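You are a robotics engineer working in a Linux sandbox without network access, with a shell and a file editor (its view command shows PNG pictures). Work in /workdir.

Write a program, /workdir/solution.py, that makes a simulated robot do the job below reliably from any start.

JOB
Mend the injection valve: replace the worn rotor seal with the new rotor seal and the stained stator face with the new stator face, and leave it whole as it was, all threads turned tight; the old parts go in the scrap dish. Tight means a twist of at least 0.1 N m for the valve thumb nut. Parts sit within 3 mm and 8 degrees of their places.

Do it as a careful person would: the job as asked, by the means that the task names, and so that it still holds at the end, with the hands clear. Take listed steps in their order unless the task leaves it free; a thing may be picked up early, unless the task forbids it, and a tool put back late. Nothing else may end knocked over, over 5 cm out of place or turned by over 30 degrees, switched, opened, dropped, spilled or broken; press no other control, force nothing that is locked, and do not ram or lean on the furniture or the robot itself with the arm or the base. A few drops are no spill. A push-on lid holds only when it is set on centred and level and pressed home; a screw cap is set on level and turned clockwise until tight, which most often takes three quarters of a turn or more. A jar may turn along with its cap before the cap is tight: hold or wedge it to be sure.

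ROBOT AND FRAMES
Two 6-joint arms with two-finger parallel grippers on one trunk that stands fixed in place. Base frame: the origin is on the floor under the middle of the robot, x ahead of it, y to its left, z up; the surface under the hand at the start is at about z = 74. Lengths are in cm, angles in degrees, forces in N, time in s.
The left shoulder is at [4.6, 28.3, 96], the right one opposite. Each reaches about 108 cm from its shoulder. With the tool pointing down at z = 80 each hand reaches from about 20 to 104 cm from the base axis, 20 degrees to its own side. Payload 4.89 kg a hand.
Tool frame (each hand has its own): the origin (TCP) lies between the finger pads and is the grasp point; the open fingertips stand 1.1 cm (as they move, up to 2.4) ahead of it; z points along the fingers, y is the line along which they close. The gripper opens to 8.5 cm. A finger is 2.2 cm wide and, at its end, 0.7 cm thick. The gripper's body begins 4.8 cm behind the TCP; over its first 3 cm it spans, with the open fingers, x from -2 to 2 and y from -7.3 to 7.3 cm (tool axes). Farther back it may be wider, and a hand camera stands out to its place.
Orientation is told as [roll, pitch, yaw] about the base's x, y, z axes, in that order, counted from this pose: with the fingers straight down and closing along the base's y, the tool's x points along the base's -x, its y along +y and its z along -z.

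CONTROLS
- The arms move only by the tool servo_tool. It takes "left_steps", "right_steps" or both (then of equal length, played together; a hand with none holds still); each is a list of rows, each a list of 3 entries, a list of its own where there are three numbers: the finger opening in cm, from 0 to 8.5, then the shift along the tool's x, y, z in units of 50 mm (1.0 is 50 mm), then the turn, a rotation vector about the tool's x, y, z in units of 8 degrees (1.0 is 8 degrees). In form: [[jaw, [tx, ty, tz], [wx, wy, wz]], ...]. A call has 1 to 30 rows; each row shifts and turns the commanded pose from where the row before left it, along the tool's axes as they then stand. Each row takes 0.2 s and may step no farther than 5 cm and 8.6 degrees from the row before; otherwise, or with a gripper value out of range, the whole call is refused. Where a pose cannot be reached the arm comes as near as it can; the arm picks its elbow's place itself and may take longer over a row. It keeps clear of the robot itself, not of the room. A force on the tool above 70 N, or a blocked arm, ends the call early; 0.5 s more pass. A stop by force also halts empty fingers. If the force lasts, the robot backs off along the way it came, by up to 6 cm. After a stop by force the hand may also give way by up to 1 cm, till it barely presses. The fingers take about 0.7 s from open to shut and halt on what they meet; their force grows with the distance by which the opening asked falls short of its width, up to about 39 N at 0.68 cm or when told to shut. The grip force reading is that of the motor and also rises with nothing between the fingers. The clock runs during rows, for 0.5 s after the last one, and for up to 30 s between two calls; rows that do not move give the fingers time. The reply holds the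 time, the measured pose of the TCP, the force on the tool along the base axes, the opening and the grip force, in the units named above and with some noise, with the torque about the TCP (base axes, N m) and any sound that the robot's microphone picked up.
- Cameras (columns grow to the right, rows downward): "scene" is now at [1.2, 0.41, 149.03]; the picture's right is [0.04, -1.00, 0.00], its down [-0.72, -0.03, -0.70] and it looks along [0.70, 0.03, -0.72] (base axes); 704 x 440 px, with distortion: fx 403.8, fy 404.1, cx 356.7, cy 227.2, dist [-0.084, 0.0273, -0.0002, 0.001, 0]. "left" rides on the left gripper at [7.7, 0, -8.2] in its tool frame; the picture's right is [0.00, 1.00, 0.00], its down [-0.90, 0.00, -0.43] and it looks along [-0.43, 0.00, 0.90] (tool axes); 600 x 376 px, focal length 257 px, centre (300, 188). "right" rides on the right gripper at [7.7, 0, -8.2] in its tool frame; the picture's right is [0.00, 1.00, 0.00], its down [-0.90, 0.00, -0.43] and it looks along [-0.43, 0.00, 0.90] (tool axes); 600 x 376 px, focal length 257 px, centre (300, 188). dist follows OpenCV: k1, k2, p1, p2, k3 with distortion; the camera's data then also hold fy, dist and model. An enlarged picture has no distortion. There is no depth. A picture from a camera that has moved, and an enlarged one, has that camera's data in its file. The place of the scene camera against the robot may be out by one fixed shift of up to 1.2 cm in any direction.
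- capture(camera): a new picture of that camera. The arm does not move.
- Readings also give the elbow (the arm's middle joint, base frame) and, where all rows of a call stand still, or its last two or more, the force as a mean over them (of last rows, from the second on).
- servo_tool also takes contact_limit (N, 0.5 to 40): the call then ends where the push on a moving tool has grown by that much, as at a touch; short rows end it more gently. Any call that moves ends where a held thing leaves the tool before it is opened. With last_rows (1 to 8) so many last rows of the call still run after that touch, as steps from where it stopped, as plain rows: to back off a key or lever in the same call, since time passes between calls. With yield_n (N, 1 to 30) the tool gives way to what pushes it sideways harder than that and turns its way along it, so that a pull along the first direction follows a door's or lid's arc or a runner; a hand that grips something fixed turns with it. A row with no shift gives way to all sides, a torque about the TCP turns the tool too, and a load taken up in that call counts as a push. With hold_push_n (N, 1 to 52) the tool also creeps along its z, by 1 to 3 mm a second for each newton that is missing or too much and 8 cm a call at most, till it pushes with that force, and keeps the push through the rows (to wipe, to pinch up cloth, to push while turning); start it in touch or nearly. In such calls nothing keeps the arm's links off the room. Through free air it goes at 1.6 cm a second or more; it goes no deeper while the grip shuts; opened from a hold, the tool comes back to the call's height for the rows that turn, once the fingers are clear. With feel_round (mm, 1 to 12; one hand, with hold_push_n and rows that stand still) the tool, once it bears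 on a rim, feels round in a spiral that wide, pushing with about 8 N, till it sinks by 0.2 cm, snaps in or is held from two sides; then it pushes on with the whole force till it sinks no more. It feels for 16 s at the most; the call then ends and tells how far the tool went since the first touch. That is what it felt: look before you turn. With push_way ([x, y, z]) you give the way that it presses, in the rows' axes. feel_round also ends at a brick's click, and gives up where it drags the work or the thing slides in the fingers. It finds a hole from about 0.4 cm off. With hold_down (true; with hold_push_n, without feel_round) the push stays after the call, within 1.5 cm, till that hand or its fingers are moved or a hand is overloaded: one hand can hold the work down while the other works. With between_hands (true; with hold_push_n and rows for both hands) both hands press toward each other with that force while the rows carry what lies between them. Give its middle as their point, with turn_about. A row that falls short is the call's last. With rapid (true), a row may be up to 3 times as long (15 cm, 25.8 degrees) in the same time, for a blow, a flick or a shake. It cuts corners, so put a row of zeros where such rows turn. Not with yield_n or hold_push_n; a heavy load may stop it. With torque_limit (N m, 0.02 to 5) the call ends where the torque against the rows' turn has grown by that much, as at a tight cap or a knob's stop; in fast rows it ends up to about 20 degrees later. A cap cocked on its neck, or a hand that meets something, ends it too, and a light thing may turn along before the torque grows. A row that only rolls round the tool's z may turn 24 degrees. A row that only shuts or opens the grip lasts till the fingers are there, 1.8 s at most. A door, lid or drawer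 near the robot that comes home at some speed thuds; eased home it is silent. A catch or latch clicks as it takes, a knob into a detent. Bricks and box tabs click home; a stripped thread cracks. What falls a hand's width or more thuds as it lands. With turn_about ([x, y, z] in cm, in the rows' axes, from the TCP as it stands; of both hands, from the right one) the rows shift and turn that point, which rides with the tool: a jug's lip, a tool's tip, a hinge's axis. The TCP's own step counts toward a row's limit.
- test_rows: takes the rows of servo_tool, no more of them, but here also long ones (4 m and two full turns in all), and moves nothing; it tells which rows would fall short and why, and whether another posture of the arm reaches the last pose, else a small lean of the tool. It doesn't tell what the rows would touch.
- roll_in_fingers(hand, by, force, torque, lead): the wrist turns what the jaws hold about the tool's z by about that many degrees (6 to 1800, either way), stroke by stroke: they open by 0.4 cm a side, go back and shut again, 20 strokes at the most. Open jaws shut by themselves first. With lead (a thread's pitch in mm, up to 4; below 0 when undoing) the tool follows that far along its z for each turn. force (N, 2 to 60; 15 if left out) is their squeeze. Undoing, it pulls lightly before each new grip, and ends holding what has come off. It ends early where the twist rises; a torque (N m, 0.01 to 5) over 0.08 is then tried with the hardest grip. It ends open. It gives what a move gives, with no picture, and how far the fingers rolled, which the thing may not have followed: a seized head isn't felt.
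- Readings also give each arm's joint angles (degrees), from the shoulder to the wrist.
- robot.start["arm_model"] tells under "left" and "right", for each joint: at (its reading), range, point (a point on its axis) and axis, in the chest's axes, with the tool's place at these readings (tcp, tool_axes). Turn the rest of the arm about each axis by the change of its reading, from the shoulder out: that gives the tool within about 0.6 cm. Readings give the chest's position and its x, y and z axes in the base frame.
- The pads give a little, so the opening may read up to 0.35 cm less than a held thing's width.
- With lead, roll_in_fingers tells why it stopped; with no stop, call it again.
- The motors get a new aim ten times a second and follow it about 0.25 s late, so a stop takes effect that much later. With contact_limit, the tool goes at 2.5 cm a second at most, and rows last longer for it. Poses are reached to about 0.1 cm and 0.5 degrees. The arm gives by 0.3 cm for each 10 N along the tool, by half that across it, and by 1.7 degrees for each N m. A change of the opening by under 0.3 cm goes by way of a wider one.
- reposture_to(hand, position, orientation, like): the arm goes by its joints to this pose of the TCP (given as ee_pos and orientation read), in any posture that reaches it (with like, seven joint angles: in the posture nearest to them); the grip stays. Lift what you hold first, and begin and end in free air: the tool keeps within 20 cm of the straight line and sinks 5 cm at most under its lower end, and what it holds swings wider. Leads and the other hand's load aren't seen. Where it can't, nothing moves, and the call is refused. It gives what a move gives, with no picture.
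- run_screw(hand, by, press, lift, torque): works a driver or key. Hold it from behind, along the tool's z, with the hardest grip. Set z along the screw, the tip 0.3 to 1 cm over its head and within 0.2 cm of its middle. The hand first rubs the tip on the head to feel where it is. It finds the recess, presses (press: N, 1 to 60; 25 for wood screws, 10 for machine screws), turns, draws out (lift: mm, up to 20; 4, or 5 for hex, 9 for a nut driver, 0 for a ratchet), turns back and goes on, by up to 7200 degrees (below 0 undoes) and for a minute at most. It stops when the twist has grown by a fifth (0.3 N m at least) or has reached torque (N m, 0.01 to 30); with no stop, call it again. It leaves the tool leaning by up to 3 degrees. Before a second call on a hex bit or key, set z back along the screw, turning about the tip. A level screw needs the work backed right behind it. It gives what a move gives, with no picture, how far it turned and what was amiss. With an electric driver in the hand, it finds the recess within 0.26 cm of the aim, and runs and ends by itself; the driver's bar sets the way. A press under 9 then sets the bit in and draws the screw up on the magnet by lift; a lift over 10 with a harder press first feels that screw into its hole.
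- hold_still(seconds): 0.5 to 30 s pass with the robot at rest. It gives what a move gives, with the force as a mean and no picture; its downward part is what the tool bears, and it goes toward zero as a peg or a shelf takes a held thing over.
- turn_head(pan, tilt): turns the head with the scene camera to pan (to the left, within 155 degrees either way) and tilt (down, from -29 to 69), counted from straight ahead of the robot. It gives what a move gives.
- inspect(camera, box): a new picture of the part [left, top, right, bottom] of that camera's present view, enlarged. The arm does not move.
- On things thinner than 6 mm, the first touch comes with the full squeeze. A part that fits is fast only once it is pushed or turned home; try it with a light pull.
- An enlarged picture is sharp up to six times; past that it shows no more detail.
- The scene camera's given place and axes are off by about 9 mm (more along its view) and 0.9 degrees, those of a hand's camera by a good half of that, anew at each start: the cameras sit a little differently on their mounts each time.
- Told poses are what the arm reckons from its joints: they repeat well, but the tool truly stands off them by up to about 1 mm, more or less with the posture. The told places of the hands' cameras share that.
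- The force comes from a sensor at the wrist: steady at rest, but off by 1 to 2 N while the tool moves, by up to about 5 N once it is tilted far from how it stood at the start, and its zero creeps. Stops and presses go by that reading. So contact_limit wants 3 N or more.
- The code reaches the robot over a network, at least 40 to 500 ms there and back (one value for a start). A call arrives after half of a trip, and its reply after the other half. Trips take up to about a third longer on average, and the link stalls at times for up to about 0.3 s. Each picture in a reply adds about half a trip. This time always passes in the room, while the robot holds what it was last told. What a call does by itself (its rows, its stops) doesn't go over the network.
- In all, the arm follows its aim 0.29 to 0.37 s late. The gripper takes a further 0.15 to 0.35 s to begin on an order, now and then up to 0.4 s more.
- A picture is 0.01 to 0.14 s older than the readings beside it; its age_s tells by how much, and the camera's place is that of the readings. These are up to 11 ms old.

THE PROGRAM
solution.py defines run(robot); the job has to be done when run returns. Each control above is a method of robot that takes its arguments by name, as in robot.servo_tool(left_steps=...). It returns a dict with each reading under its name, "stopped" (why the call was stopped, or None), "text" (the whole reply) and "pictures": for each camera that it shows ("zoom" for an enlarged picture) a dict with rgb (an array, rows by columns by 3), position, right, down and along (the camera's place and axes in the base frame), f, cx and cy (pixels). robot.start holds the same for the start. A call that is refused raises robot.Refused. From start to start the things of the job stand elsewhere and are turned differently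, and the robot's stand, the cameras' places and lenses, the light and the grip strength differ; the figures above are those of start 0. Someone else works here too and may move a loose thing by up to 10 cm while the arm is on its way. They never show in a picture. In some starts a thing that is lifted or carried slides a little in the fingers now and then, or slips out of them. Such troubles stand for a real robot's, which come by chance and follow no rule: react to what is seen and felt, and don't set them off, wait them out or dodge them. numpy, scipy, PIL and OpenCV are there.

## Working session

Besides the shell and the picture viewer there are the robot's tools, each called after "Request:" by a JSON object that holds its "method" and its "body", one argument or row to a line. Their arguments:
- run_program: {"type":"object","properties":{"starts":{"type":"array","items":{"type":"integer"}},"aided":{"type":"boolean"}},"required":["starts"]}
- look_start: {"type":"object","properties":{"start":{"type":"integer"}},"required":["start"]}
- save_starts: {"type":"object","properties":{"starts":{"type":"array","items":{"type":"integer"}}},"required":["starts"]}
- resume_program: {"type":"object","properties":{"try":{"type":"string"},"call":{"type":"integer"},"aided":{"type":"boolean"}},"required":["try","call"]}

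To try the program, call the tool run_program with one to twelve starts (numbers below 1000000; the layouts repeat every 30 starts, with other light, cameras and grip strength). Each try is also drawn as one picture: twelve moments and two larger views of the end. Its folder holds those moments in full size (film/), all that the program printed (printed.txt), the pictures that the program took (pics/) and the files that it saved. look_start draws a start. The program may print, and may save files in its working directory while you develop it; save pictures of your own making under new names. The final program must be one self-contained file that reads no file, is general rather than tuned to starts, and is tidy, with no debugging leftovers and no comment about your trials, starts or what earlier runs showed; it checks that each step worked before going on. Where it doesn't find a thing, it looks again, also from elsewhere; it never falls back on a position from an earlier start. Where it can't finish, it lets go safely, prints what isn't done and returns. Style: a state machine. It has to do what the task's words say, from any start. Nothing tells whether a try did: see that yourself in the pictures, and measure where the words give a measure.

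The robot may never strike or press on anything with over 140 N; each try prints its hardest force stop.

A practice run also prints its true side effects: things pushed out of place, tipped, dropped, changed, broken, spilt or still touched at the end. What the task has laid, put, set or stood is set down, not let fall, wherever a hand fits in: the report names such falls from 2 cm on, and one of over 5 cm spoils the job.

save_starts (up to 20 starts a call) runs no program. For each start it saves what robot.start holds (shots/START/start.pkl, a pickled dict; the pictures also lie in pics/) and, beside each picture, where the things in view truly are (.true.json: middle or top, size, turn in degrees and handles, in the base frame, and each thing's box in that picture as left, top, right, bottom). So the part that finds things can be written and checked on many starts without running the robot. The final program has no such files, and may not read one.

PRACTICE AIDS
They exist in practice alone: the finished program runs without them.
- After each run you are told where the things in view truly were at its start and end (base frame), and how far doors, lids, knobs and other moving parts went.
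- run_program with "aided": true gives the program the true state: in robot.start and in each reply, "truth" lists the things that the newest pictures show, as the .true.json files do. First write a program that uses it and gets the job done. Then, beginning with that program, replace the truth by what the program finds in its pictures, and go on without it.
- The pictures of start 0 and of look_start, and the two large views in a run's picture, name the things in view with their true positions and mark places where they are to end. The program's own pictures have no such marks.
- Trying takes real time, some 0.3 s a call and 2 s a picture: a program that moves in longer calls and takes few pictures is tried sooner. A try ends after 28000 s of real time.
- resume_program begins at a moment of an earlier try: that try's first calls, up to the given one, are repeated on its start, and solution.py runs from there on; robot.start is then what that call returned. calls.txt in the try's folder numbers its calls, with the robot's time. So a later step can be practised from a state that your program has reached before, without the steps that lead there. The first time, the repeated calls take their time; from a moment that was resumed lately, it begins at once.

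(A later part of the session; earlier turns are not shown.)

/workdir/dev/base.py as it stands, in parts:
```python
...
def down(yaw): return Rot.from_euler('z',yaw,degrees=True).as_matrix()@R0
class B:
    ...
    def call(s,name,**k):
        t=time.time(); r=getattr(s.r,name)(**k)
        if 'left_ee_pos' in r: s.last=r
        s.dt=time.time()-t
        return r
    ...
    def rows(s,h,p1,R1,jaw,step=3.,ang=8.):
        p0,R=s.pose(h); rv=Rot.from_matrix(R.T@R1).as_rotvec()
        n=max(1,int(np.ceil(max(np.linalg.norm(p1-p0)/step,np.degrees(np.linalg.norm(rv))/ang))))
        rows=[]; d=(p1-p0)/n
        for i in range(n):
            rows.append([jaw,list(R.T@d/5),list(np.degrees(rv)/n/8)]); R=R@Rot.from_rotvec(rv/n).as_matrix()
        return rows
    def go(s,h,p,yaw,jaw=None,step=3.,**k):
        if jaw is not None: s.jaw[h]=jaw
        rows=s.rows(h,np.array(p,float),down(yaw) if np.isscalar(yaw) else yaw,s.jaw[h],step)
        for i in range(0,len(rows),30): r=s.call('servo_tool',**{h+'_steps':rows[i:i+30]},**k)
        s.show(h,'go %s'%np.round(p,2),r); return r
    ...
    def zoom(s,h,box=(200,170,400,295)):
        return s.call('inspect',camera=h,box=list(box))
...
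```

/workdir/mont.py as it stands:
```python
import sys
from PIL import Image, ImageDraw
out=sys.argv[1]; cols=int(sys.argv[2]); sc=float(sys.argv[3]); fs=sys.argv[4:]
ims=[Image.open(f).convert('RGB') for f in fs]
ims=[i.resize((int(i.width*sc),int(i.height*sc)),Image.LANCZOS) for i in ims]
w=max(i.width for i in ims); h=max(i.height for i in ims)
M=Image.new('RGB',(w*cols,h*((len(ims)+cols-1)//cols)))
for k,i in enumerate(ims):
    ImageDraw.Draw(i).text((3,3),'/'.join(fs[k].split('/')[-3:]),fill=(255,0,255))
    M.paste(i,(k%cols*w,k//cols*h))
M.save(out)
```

Request:
{"method": "resume_program", "body": {
  "try": "005_start0",
  "call": 48,
  "aided": true
}}

```text
start 0: the program ran to its end; ended at 403 s after 77 calls; force stops 0; side effects: iv seal old was dropped, not set down; picture: runs/006_start0/film.png
truly, at the start (base frame, cm): new rotor seal middle [70.3, 14.9, 75.2], turned -44.0 degrees; new stator face middle [61.9, 6.8, 75.6], turned 148.0 degrees; valve stator middle [76.5, 0.0, 84.5], turned -90.0 degrees; valve thumb nut middle [76.5, 2.1, 86.4], turned -90.0 degrees; valve thumb nut middle [76.5, -2.1, 86.4], turned -90.0 degrees; stained stator face middle [76.5, 0.0, 82.6], turned -90.0 degrees; scrap dish top [81.0, -19.5, 75.0], turned -90.0 degrees
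truly, at the end (base frame, cm): new rotor seal middle [70.3, 14.9, 75.2], turned -44.0 degrees; new stator face middle [61.9, 6.8, 75.6], turned 148.0 degrees; valve stator middle [64.0, -20.0, 75.5], turned -90.0 degrees; valve thumb nut middle [64.1, -6.0, 75.5], turned -179.0 degrees; valve thumb nut middle [64.0, -12.0, 75.5], turned -89.0 degrees; worn rotor seal middle [77.2, -13.4, 76.4], turned 179.0 degrees; stained stator face middle [79.8, -17.8, 76.0], turned 84.0 degrees; scrap dish top [81.0, -19.5, 75.0], turned -90.0 degrees; valve body middle [76.5, 0.0, 80.7], turned -90.0 degrees; valve kit tray middle [73.5, 0.0, 74.5], turned -90.0 degrees; injection valve leaflet middle [101.0, -1.7, 87.3], turned -90.0 degrees; scrap dish middle [81.0, -19.5, 75.8], turned -90.0 degrees
 w 4.56 0.0  
go [76.5  0.  93. ] t 376.7 (1.7) [76.53, -0.03, 93.08] [0.0, 0.1, -0.3] F [-0.9, -0.2, -1.0] M [0.05, -0.11, -0.01] w 4.56 0.0  
go [76.5  0.  93. ] t 380.3 (1.9) [76.51, 0.01, 92.98] [0.0, -0.1, 90.2] F [-0.7, -0.1, -0.9] M [0.0, -0.11, -0.02] w 4.56 0.1  
go [76.5   0.   84.25] t 382.2 (1.0) [76.54, -0.0, 84.18] [0.0, -0.1, 90.0] F [-1.1, 0.6, -1.2] M [-0.09, -0.15, 0.0] w 4.56 0.1  
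grip 0 t 384.3 (1.7) [76.54, -0.0, 84.18] [0.0, -0.1, 90.0] F [-0.6, 0.5, -1.0] M [-0.07, -0.08, -0.01] w 2.81 38.9  
go [76.5  0.  91. ] t 387.5 (3.2) [76.5, 0.01, 90.96] [0.0, -0.1, 90.0] F [-1.4, 0.3, -1.8] M [-0.03, -0.2, -0.02] w 2.81 38.9  
    T new rotor seal [70.3, 14.9, 75.2] -44.0 0 [74.6, 75.9]
    T new stator face [61.9, 6.8, 75.6] 148.0 0 [74.6, 76.6]
    T valve stator [64.0, -20.0, 75.5] -90.0 0 [74.6, 76.5]
    T worn rotor seal [76.5, 0.0, 89.0] -90.0 0 [88.4, 89.7]
    T stained stator face [79.8, -17.8, 76.0] 84.0 180 [75.0, 77.0]
go [ 81 -23  91] t 389.8 (2.5) [78.72, -11.94, 90.98] [-0.2, 0.1, 90.0] F [-1.0, 0.0, -1.1] M [0.01, -0.15, -0.02] w 2.81 38.6  ['left hand out of reach, approached as far as the arm can: row 5 (row 5: joint 3 at its end (1 is at the shoulder); short by 2.5 cm and 0.0 degrees)']
go [ 81.  -23.   78.5] t 390.9 (1.2) [78.72, -12.46, 90.29] [-0.6, 0.3, 90.0] F [-0.9, 0.4, -0.7] M [-0.05, -0.1, -0.02] w 2.81 39.2  ['left hand out of reach, approached as far as the arm can: row 1 (row 1: joint 3 at its end (1 is at the shoulder); short by 1.9 cm and 0.0 degrees)']
go [ 81.  -23.   75.5] t 396.2 (1.2) [78.69, -14.01, 87.51] [-0.9, 1.0, 90.1] F [-1.1, 0.4, -0.8] M [-0.05, -0.16, 0.0] w 2.81 38.5  
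grip 4 t 397.8 (1.0) [78.69, -14.01, 87.51] [-0.9, 1.0, 90.1] F [-1.5, 0.5, -0.6] M [-0.07, -0.21, 0.0] w 4.0 0.0  
go [ 81 -23  93] t 398.8 (0.8) [78.69, -14.01, 87.51] [-0.9, 1.0, 90.1] F [-1.7, 0.6, -0.8] M [-0.07, -0.24, -0.01] w 4.0 0.0  ['left hand out of reach, approached as far as the arm can: row 1 (row 1: joint 3 at its end (1 is at the shoulder); short by 2.8 cm and 1.0 degrees)']
    T new rotor seal [70.3, 14.9, 75.2] -44.0 0 [74.6, 75.9]
    T new stator face [61.9, 6.8, 75.6] 148.0 0 [74.6, 76.6]
    T valve stator [64.0, -20.0, 75.5] -90.0 0 [74.6, 76.5]
    T worn rotor seal [77.2, -13.4, 76.4] 179.0 82 [74.5, 78.3]
    T stained stator face [79.8, -17.8, 76.0] 84.0 180 [75.0, 77.0]
go [76.5  0.  91. ] t 402.4 (2.0) [76.59, 0.05, 91.01] [0.1, -0.5, -0.2] F [-0.5, -0.7, -1.3] M [0.08, -0.08, -0.01] w 4.0 0.2
```

```bash
cd /workdir; cat runs/006_start0/printed.txt | cut -c1-200 | sed 's/ M \[[^]]*\]//'
```

```text
grip 0.0 t 263.3 (2.1) [76.47, -2.11, 88.39] [0.0, -0.1, -150.0] F [-1.7, 0.5, -0.6] w 1.96 38.5  
turn t 267.2 (7.7) [76.48, -2.01, 88.48] [-0.1, -0.2, 137.1] F [0.2, 3.2, -3.6] w 1.96 38.8  
open t 269.4 (2.7) [76.46, -2.11, 88.47] [0.3, 0.2, 137.1] F [-0.1, -0.1, -0.8] w 2.92 0.0  
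back t 272.7 (2.1) [76.46, -2.11, 88.49] [0.0, -0.1, -150.0] F [-1.0, -0.2, -0.5] w 2.92 0.2  
grip 0.0 t 274.2 (1.5) [76.46, -2.08, 88.5] [0.0, -0.1, -149.9] F [-2.1, 2.0, -0.2] w 2.01 38.8  
turn t 278.0 (7.4) [76.47, -2.01, 88.58] [-0.1, 0.0, 137.1] F [-0.2, 2.6, -4.4] w 2.01 39.0  
open t 279.7 (2.1) [76.47, -2.13, 88.58] [-0.1, 0.0, 137.2] F [-0.3, 0.2, -0.8] w 2.87 0.1  
back t 282.9 (2.1) [76.47, -2.12, 88.59] [0.1, -0.2, -149.9] F [-1.0, 0.8, -0.8] w 2.87 0.1  
grip 0.0 t 284.6 (2.2) [76.47, -2.1, 88.59] [0.0, -0.2, -149.9] F [-1.8, 1.9, -0.2] w 1.96 38.8  
turn t 288.4 (7.3) [76.47, -2.01, 88.67] [0.0, -0.1, 137.4] F [0.0, 3.9, -2.7] w 1.96 38.7  
open t 290.1 (1.9) [76.47, -2.12, 88.68] [0.1, -0.1, 136.9] F [-0.4, 0.5, -0.3] w 2.96 0.0  
back t 293.3 (2.0) [76.46, -2.12, 88.68] [-0.1, 0.0, -150.1] F [-0.7, 0.7, -0.5] w 2.96 0.2  
grip 0.0 t 295.2 (1.5) [76.45, -2.11, 88.68] [-0.2, 0.0, -150.0] F [-1.4, 1.5, -1.1] w 1.96 38.9  
turn t 299.0 (6.5) [76.46, -2.04, 88.75] [-0.3, -0.1, 137.3] F [-0.4, 3.1, -4.6] w 1.96 38.5  
open t 300.7 (1.9) [76.46, -2.13, 88.75] [0.0, 0.3, 136.8] F [-0.6, -0.1, -1.2] w 2.92 0.1  
back t 303.9 (1.6) [76.44, -2.11, 88.71] [-0.2, -0.1, -150.2] F [-0.7, 0.2, -1.2] w 2.92 0.1  
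grip 0.0 t 305.6 (1.8) [76.46, -2.12, 88.73] [-0.2, -0.1, -150.2] F [0.4, -0.7, -0.4] w 2.01 39.0  
turn t 309.4 (6.8) [76.45, -2.05, 88.92] [0.1, 0.0, 137.4] F [-0.3, 3.4, -1.5] w 2.01 38.6  
    T valve thumb nut [64.1, -6.0, 75.5] -179.0 0 [74.6, 76.5]
    T valve thumb nut [76.5, -2.1, 87.2] 48.0 0 [86.2, 88.1]
go [76.5 -2.1 92. ] t 311.2 (2.3) [76.49, -2.16, 92.13] [0.1, 0.0, 136.9] F [-0.3, 0.6, -1.9] w 2.01 38.3  
go [ 64 -12  92] t 315.7 (4.2) [63.98, -11.96, 91.88] [0.0, -0.1, -0.5] F [-0.7, 0.2, -1.6] w 2.01 38.4  
go [ 64 -12  79] t 317.5 (2.1) [63.92, -11.95, 78.96] [0.1, 0.0, 0.1] F [-0.9, 0.3, -1.1] w 2.01 39.2  
go [ 64.  -12.   76.5] t 320.1 (2.6) [64.12, -12.07, 77.28] [0.0, 0.0, 0.1] F [-0.9, 0.5, 0.3] w 2.01 38.6 stopped in row 9 (left hand): the force on the tool changed  
grip 3.0 t 321.5 (1.4) [64.12, -12.07, 77.27] [0.1, 0.0, 0.1] F [-1.2, 0.3, -0.1] w 2.96 0.0  
go [ 64 -12  93] t 323.6 (1.3) [63.96, -11.95, 92.97] [0.0, 0.0, 0.1] F [-1.1, -0.5, -1.3] w 2.96 0.0  
go [76.5  0.  93. ] t 325.6 (1.3) [76.53, 0.04, 93.03] [0.0, 0.2, 0.0] F [-0.3, -0.4, -0.3] w 7.51 0.1  
go [76.5  0.  93. ] t 329.2 (1.7) [76.51, 0.02, 93.04] [-0.2, -0.1, 89.7] F [-0.8, -0.3, -1.0] w 7.51 0.2  
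go [76.5  0.  85.9] t 331.2 (1.1) [76.47, -0.07, 85.88] [-0.1, 0.2, 90.1] F [-0.5, -0.3, -1.6] w 7.51 0.1  
go [ 7.649e+01 -2.000e-02  8.589e+01] t 332.3 (0.6) [76.48, 0.01, 85.93] [-0.1, -0.1, 90.1] F [-0.2, -0.3, -1.5] w 7.51 0.2  
grip 0 t 334.6 (3.2) [76.5, 0.01, 85.94] [-0.1, -0.1, 90.1] F [-1.6, 0.5, -1.4] w 5.8 38.9  
go [76.5  0.  91. ] t 337.3 (3.0) [76.48, 0.01, 90.92] [0.0, -0.1, 90.1] F [-1.4, 0.0, -4.5] w 5.8 38.1  
    T new stator face [61.9, 6.8, 75.6] 148.0 0 [74.6, 76.6]
    T valve stator [76.5, 0.0, 89.5] -90.0 0 [88.6, 90.5]
    T stained stator face [76.5, 0.0, 82.6] -90.0 0 [81.6, 83.6]
go [ 64 -20  91] t 340.1 (2.3) [66.1, -16.64, 91.08] [0.4, 0.3, 89.7] F [-1.5, 0.4, -4.5] w 5.8 38.8  ['left hand out of reach, approached as far as the arm can: row 7 (row 7: th
go [ 64 -20  78] t 341.9 (1.5) [64.02, -20.0, 77.99] [-0.3, 0.0, 90.2] F [-1.2, 0.2, -3.5] w 5.8 38.3  
go [ 64.  -20.   75.5] t 344.0 (1.8) [64.04, -20.0, 76.93] [-0.1, 0.0, 90.2] F [-0.7, 0.3, -3.4] w 5.8 38.5 stopped in row 7 (left hand): the force on the tool changed  
grip 7.5 t 345.4 (1.1) [64.04, -20.0, 76.93] [-0.1, 0.0, 90.2] F [-1.1, 0.2, -1.0] w 7.51 0.0  
go [ 64 -20  93] t 346.9 (0.9) [64.03, -19.98, 83.3] [-0.1, 0.0, 90.2] F [-1.1, 0.7, -2.0] w 7.51 0.1  ['left hand out of reach, approached as far as the arm can: row 3 (row 3:
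    T new stator face [61.9, 6.8, 75.6] 148.0 0 [74.6, 76.6]
    T valve stator [64.0, -20.0, 75.5] -90.0 0 [74.6, 76.5]
    T valve thumb nut [64.1, -6.0, 75.5] -179.0 0 [74.6, 76.5]
    T valve thumb nut [64.0, -12.0, 75.5] -89.0 0 [74.6, 76.5]
    T stained stator face [76.5, 0.0, 82.6] -90.0 0 [81.6, 83.6]
go [76.5  0.  93. ] t 349.9 (1.7) [76.62, -0.07, 93.09] [0.3, -0.2, 89.7] F [-0.6, -0.3, -0.7] w 7.51 0.1  
go [76.5  0.  83.9] t 352.1 (1.2) [76.54, -0.03, 83.88] [-0.1, -0.2, 90.3] F [-0.1, 0.4, -1.1] w 7.51 0.0  
go [ 7.651e+01 -1.000e-02  8.389e+01] t 353.1 (0.5) [76.55, 0.0, 83.87] [-0.2, 0.3, 89.8] F [-0.5, 0.2, -1.0] w 7.51 0.0  
grip 0 t 355.4 (2.5) [76.5, -0.02, 83.89] [-0.2, 0.3, 89.8] F [-0.2, 0.2, -1.3] w 5.8 39.0  
go [76.5  0.  91. ] t 358.8 (2.8) [76.49, 0.01, 91.02] [0.2, -0.2, 89.8] F [-0.6, 0.0, -1.6] w 5.8 38.9  
    T new rotor seal [70.3, 14.9, 75.2] -44.0 0 [74.6, 75.9]
    T new stator face [61.9, 6.8, 75.6] 148.0 0 [74.6, 76.6]
    T valve stator [64.0, -20.0, 75.5] -90.0 0 [74.6, 76.5]
    T worn rotor seal [76.5, 0.0, 82.2] -90.0 0 [81.6, 82.9]
    T stained stator face [76.5, 0.1, 89.7] -90.0 1 [88.7, 90.8]
go [ 81.  -16.5  91. ] t 361.0 (1.5) [79.41, -10.86, 90.94] [-0.2, 0.0, 90.3] F [-0.3, 0.0, -1.7] w 5.8 38.9  ['left hand out of reach, approached as far as the arm can: row 5 (
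go [ 81.  -16.5  78.5] t 362.2 (1.0) [79.59, -11.9, 88.42] [-0.2, 0.6, 90.3] F [-1.3, -0.1, -1.9] w 5.8 37.9  ['left hand out of reach, approached as far as the arm can: row 2 (
go [ 81.  -16.5  75.5] t 368.1 (2.2) [79.82, -13.55, 83.08] [-0.9, 0.6, 89.8] F [-0.7, -0.1, -1.2] w 5.8 38.8  ['left hand out of reach, approached as far as the arm can: row 9 (
grip 6.8 t 369.6 (1.2) [79.82, -13.54, 83.08] [-0.9, 0.6, 89.8] F [-0.5, -0.3, -0.7] w 6.83 0.1  
go [ 81.  -16.5  93. ] t 370.8 (0.6) [79.72, -13.66, 83.93] [-1.3, 0.6, 89.8] F [-0.9, -0.8, -1.5] w 6.83 0.0  ['left hand out of reach, approached as far as the arm can: row 1 
    T new stator face [61.9, 6.8, 75.6] 148.0 0 [74.6, 76.6]
    T valve stator [64.0, -20.0, 75.5] -90.0 0 [74.6, 76.5]
    T valve thumb nut [64.1, -6.0, 75.5] -179.0 0 [74.6, 76.5]
    T valve thumb nut [64.0, -12.0, 75.5] -89.0 0 [74.6, 76.5]
    T stained stator face [79.8, -17.8, 76.0] 84.0 180 [75.0, 77.0]
go [76.5  0.  93. ] t 373.2 (1.3) [76.52, 0.04, 92.91] [0.1, 0.4, 90.2] F [-1.5, 0.2, -0.4] w 4.56 0.0  
go [76.5  0.  93. ] t 376.7 (1.7) [76.53, -0.03, 93.08] [0.0, 0.1, -0.3] F [-0.9, -0.2, -1.0] w 4.56 0.0  
go [76.5  0.  93. ] t 380.3 (1.9) [76.51, 0.01, 92.98] [0.0, -0.1, 90.2] F [-0.7, -0.1, -0.9] w 4.56 0.1  
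go [76.5   0.   84.25] t 382.2 (1.0) [76.54, -0.0, 84.18] [0.0, -0.1, 90.0] F [-1.1, 0.6, -1.2] w 4.56 0.1  
grip 0 t 384.3 (1.7) [76.54, -0.0, 84.18] [0.0, -0.1, 90.0] F [-0.6, 0.5, -1.0] w 2.81 38.9  
go [76.5  0.  91. ] t 387.5 (3.2) [76.5, 0.01, 90.96] [0.0, -0.1, 90.0] F [-1.4, 0.3, -1.8] w 2.81 38.9  
    T new rotor seal [70.3, 14.9, 75.2] -44.0 0 [74.6, 75.9]
    T new stator face [61.9, 6.8, 75.6] 148.0 0 [74.6, 76.6]
    T valve stator [64.0, -20.0, 75.5] -90.0 0 [74.6, 76.5]
    T worn rotor seal [76.5, 0.0, 89.0] -90.0 0 [88.4, 89.7]
    T stained stator face [79.8, -17.8, 76.0] 84.0 180 [75.0, 77.0]
go [ 81 -23  91] t 389.8 (2.5) [78.72, -11.94, 90.98] [-0.2, 0.1, 90.0] F [-1.0, 0.0, -1.1] w 2.81 38.6  ['left hand out of reach, approached as far as the arm can: row 5 (row 5
go [ 81.  -23.   78.5] t 390.9 (1.2) [78.72, -12.46, 90.29] [-0.6, 0.3, 90.0] F [-0.9, 0.4, -0.7] w 2.81 39.2  ['left hand out of reach, approached as far as the arm can: row 1 
go [ 81.  -23.   75.5] t 396.2 (1.2) [78.69, -14.01, 87.51] [-0.9, 1.0, 90.1] F [-1.1, 0.4, -0.8] w 2.81 38.5  
grip 4 t 397.8 (1.0) [78.69, -14.01, 87.51] [-0.9, 1.0, 90.1] F [-1.5, 0.5, -0.6] w 4.0 0.0  
go [ 81 -23  93] t 398.8 (0.8) [78.69, -14.01, 87.51] [-0.9, 1.0, 90.1] F [-1.7, 0.6, -0.8] w 4.0 0.0  ['left hand out of reach, approached as far as the arm can: row 1 (row 1:
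    T new rotor seal [70.3, 14.9, 75.2] -44.0 0 [74.6, 75.9]
    T new stator face [61.9, 6.8, 75.6] 148.0 0 [74.6, 76.6]
    T valve stator [64.0, -20.0, 75.5] -90.0 0 [74.6, 76.5]
    T worn rotor seal [77.2, -13.4, 76.4] 179.0 82 [74.5, 78.3]
    T stained stator face [79.8, -17.8, 76.0] 84.0 180 [75.0, 77.0]
go [76.5  0.  91. ] t 402.4 (2.0) [76.59, 0.05, 91.01] [0.1, -0.5, -0.2] F [-0.5, -0.7, -1.3] w 4.0 0.2  
```

```bash
cd /workdir; grep -o "row 7: th.*" runs/006_start0/printed.txt | cut -c1-250; python3 mont.py /tmp/m.png 3 1 $(ls runs/006_start0/pics/*zoom.png); ls runs/006_start0/pics/*.png | xargs -n1 basename | tr '\n' ' '
```

```text
row 7: the arm would meet the other arm; short by 1.0 cm and 0.0 degrees)']
084_left.png 093_zoom.png 095_zoom.png 100_zoom.png 102_zoom.png 108_left.png 110_zoom.png 115_zoom.png 117_zoom.png 124_left.png 127_zoom.png 129_zoom.png 133_zoom.png 135_zoom.png 144_left.png 146_zoom.png 147_zoom.png 
```

View /tmp/m.png

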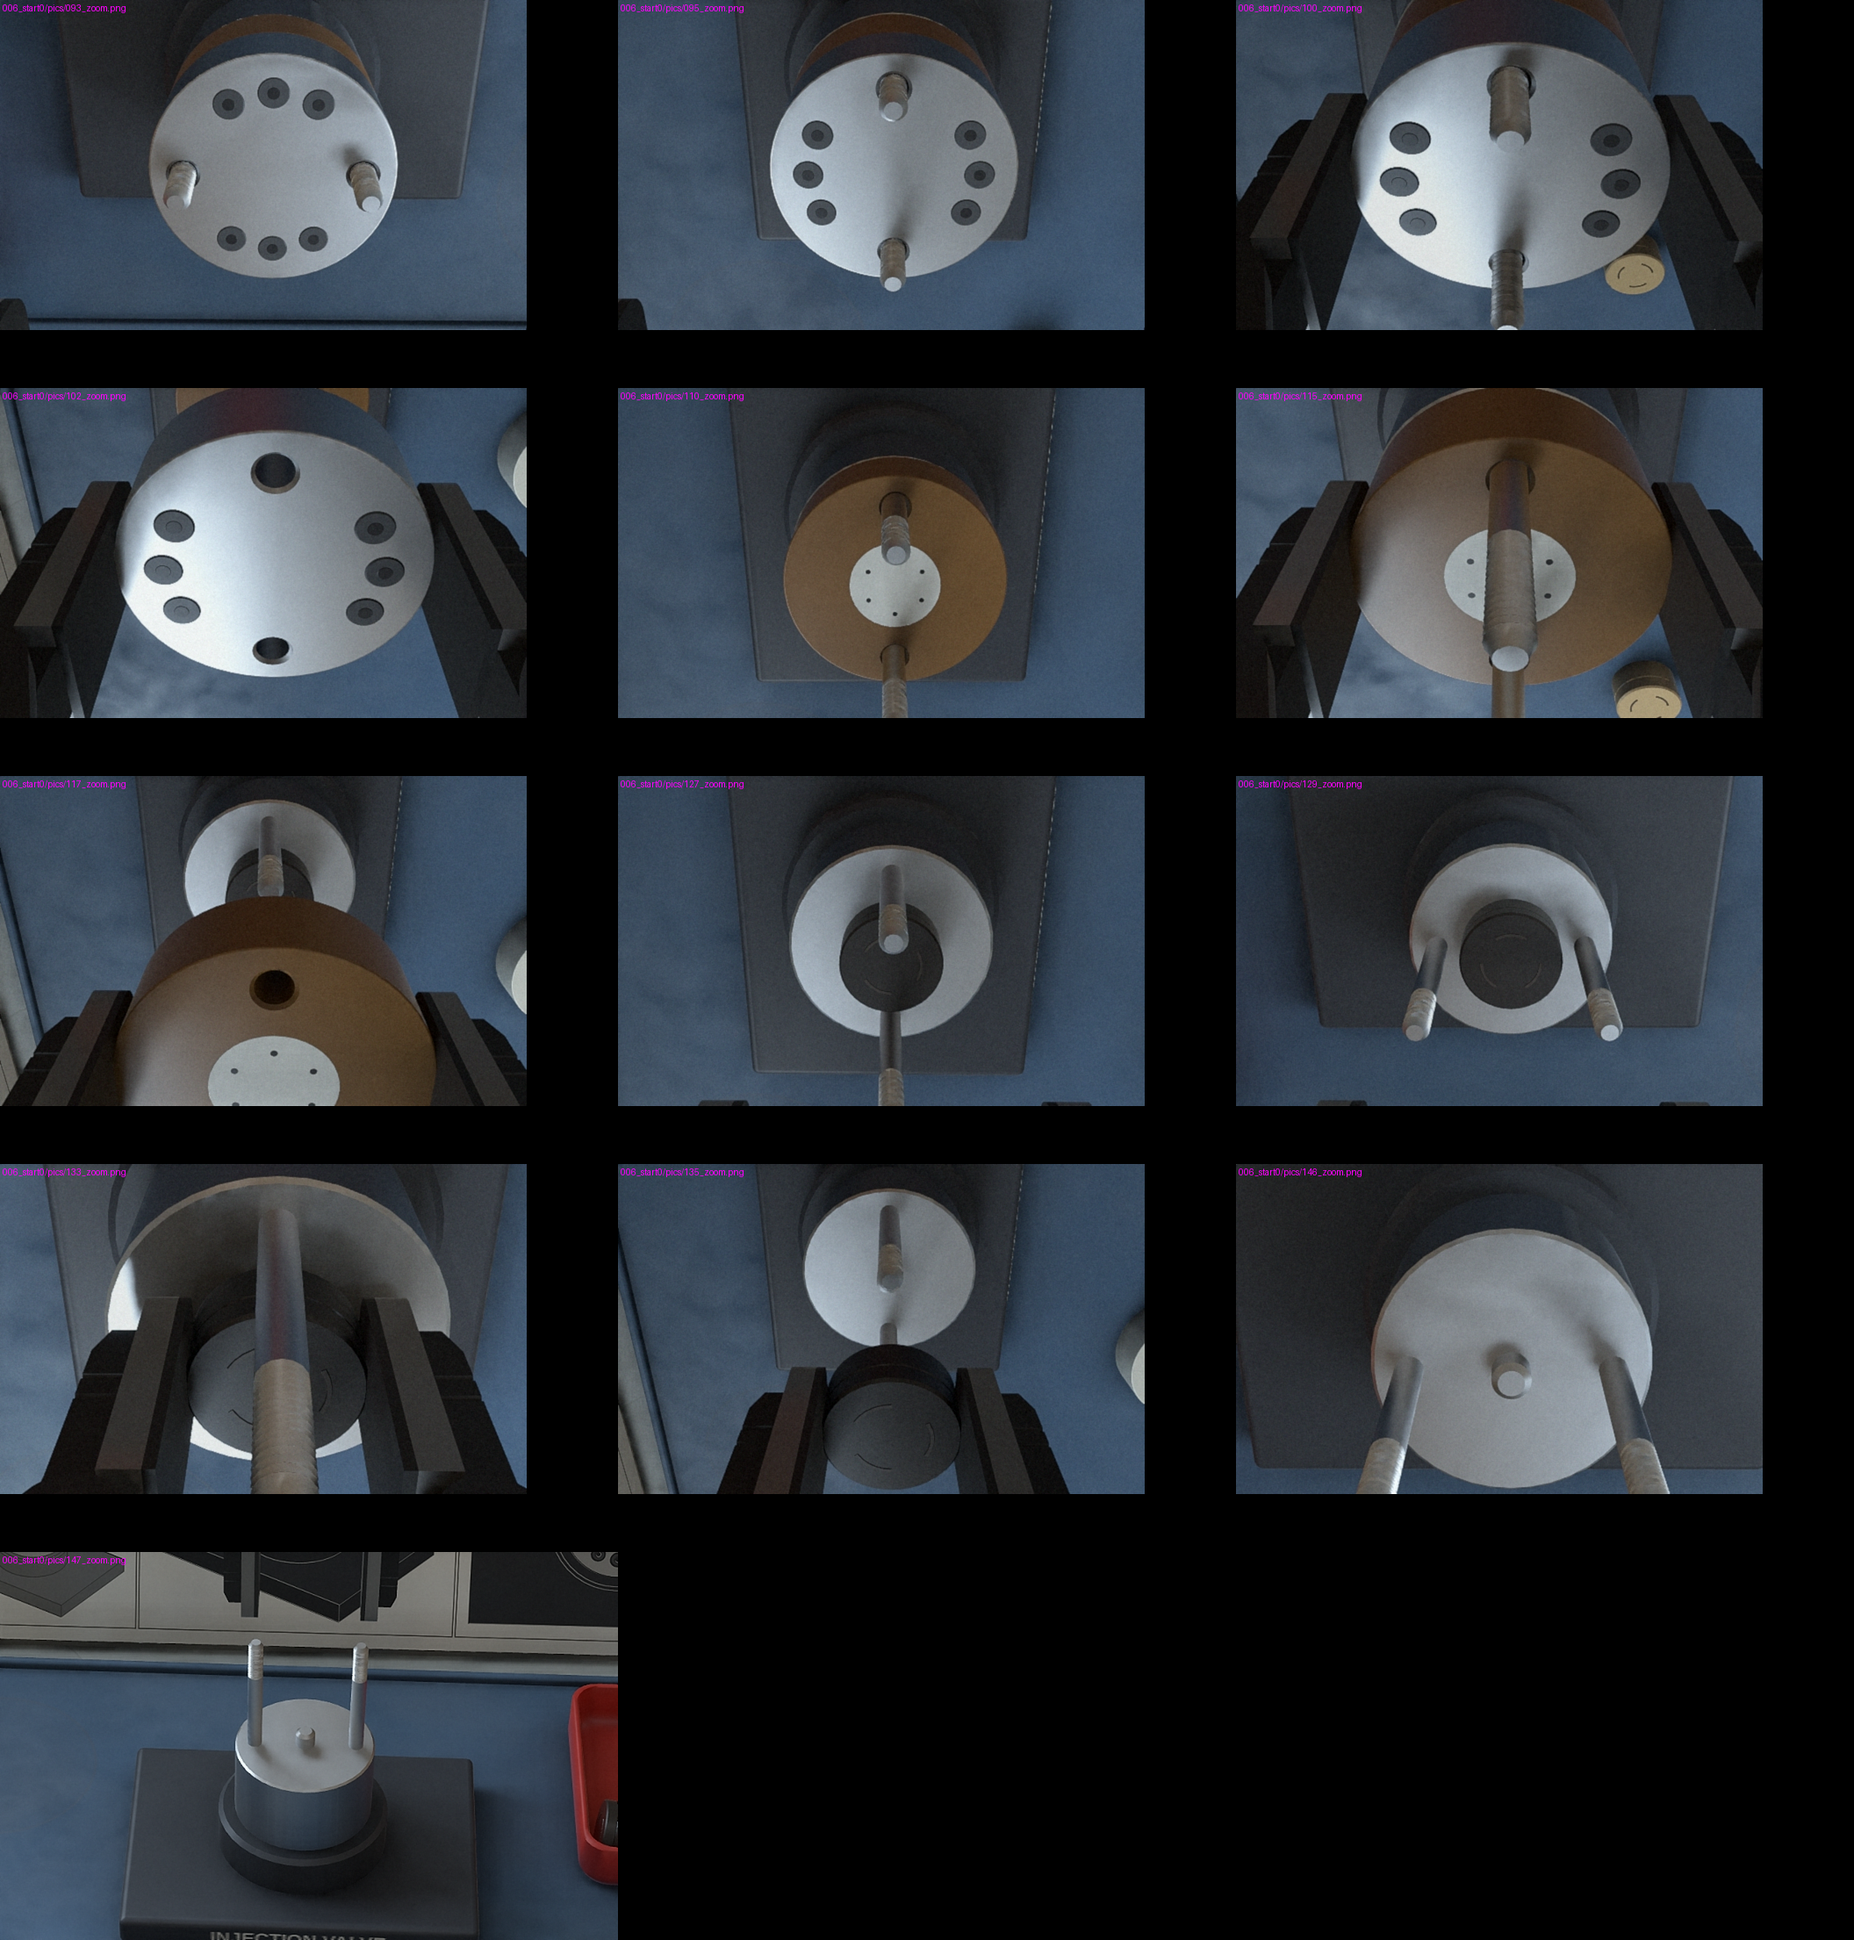

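```bash
cd /workdir; grep -h -o '{"name": "injection valve leaflet"[^}]*}' shots/*/pics/*.true.json | head -3
cat > dev/e5.py <<'EOF'
def run(robot):
    b=B(robot)
    T={}
    def upd(r):
        for t in r.get('truth',[]): T[t['name']]=t
    upd(robot.start)
    V=np.array(T['valve stator']['centre'])
    def both(pl,pr):
        a=b.rows('left',np.array(pl),down(0),8.5); c=b.rows('right',np.array(pr),down(0),8.5)
        n=max(len(a),len(c)); z=[8.5,[0,0,0],[0,0,0]]
        b.call('servo_tool',left_steps=a+[z]*(n-len(a)),right_steps=c+[z]*(n-len(c)))
    both([42,45,103],[42,-45,103])
    upd(b.call('capture',camera='scene'))
    import cv2
    p=robot.start['pictures']['scene']
    def proj(p,X):
        d=X-p['position']; return p['f']*np.array([d@p['right'],d@p['down']])/(d@p['along'])+[p['cx'],p['cy']]
    for dy in (18,-18):
        u=proj(p,np.array([V[0]-3,V[1]+dy,76]))
        b.call('inspect',camera='scene',box=[int(u[0]-110),int(u[1]-69),int(u[0]+110),int(u[1]+69)])
    for h,sg in (('left',1),('right',-1)):
        if h=='left':
            b.go(h,[V[0]-2,V[1]+14,100],0); upd(b.call('capture',camera=h))
        else:
            b.go(h,[V[0]-2,V[1]-14,100],0); upd(b.call('capture',camera=h))
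        b.go(h,[V[0]-3,V[1]+3*sg,96],0); b.call('capture',camera=h); b.zoom(h,(200,100,400,225))
        for yaw in (0,90,-90):
            b.go(h,[V[0],V[1],91],yaw); b.zoom(h,(200,135,400,260))
        b.go(h,[V[0],V[1],91],0)
        if h=='left':
            for n in ('new rotor seal','new stator face'):
                if n not in T: continue
                c=T[n]['centre']
                b.go(h,[c[0],c[1],91],0); upd(b.call('capture',camera=h)); b.zoom(h,(225,125,375,219))
        b.go(h,[42,45*sg,103],0)
    pickle.dump(T,open('truth.pkl','wb'))
EOF
cat dev/base.py dev/e5.py > solution.py
```

```text
{"name": "injection valve leaflet", "centre": [96.9, 16.8, 87.3], "size": [42.0, 19.3, 26.5], "yaw": -89.0, "tilt": 0, "foot_top_z": [74.0, 100.5], "box": [4, 227, 300, 376]}
{"name": "injection valve leaflet", "centre": [96.9, 16.8, 87.3], "size": [42.0, 19.3, 26.5], "yaw": -89.0, "tilt": 0, "foot_top_z": [74.0, 100.5], "box": [382, 260, 600, 376]}
{"name": "injection valve leaflet", "centre": [96.9, 16.8, 87.3], "size": [42.0, 19.3, 26.5], "yaw": -89.0, "tilt": 0, "foot_top_z": [74.0, 100.5], "box": [281, 119, 402, 210]}
```

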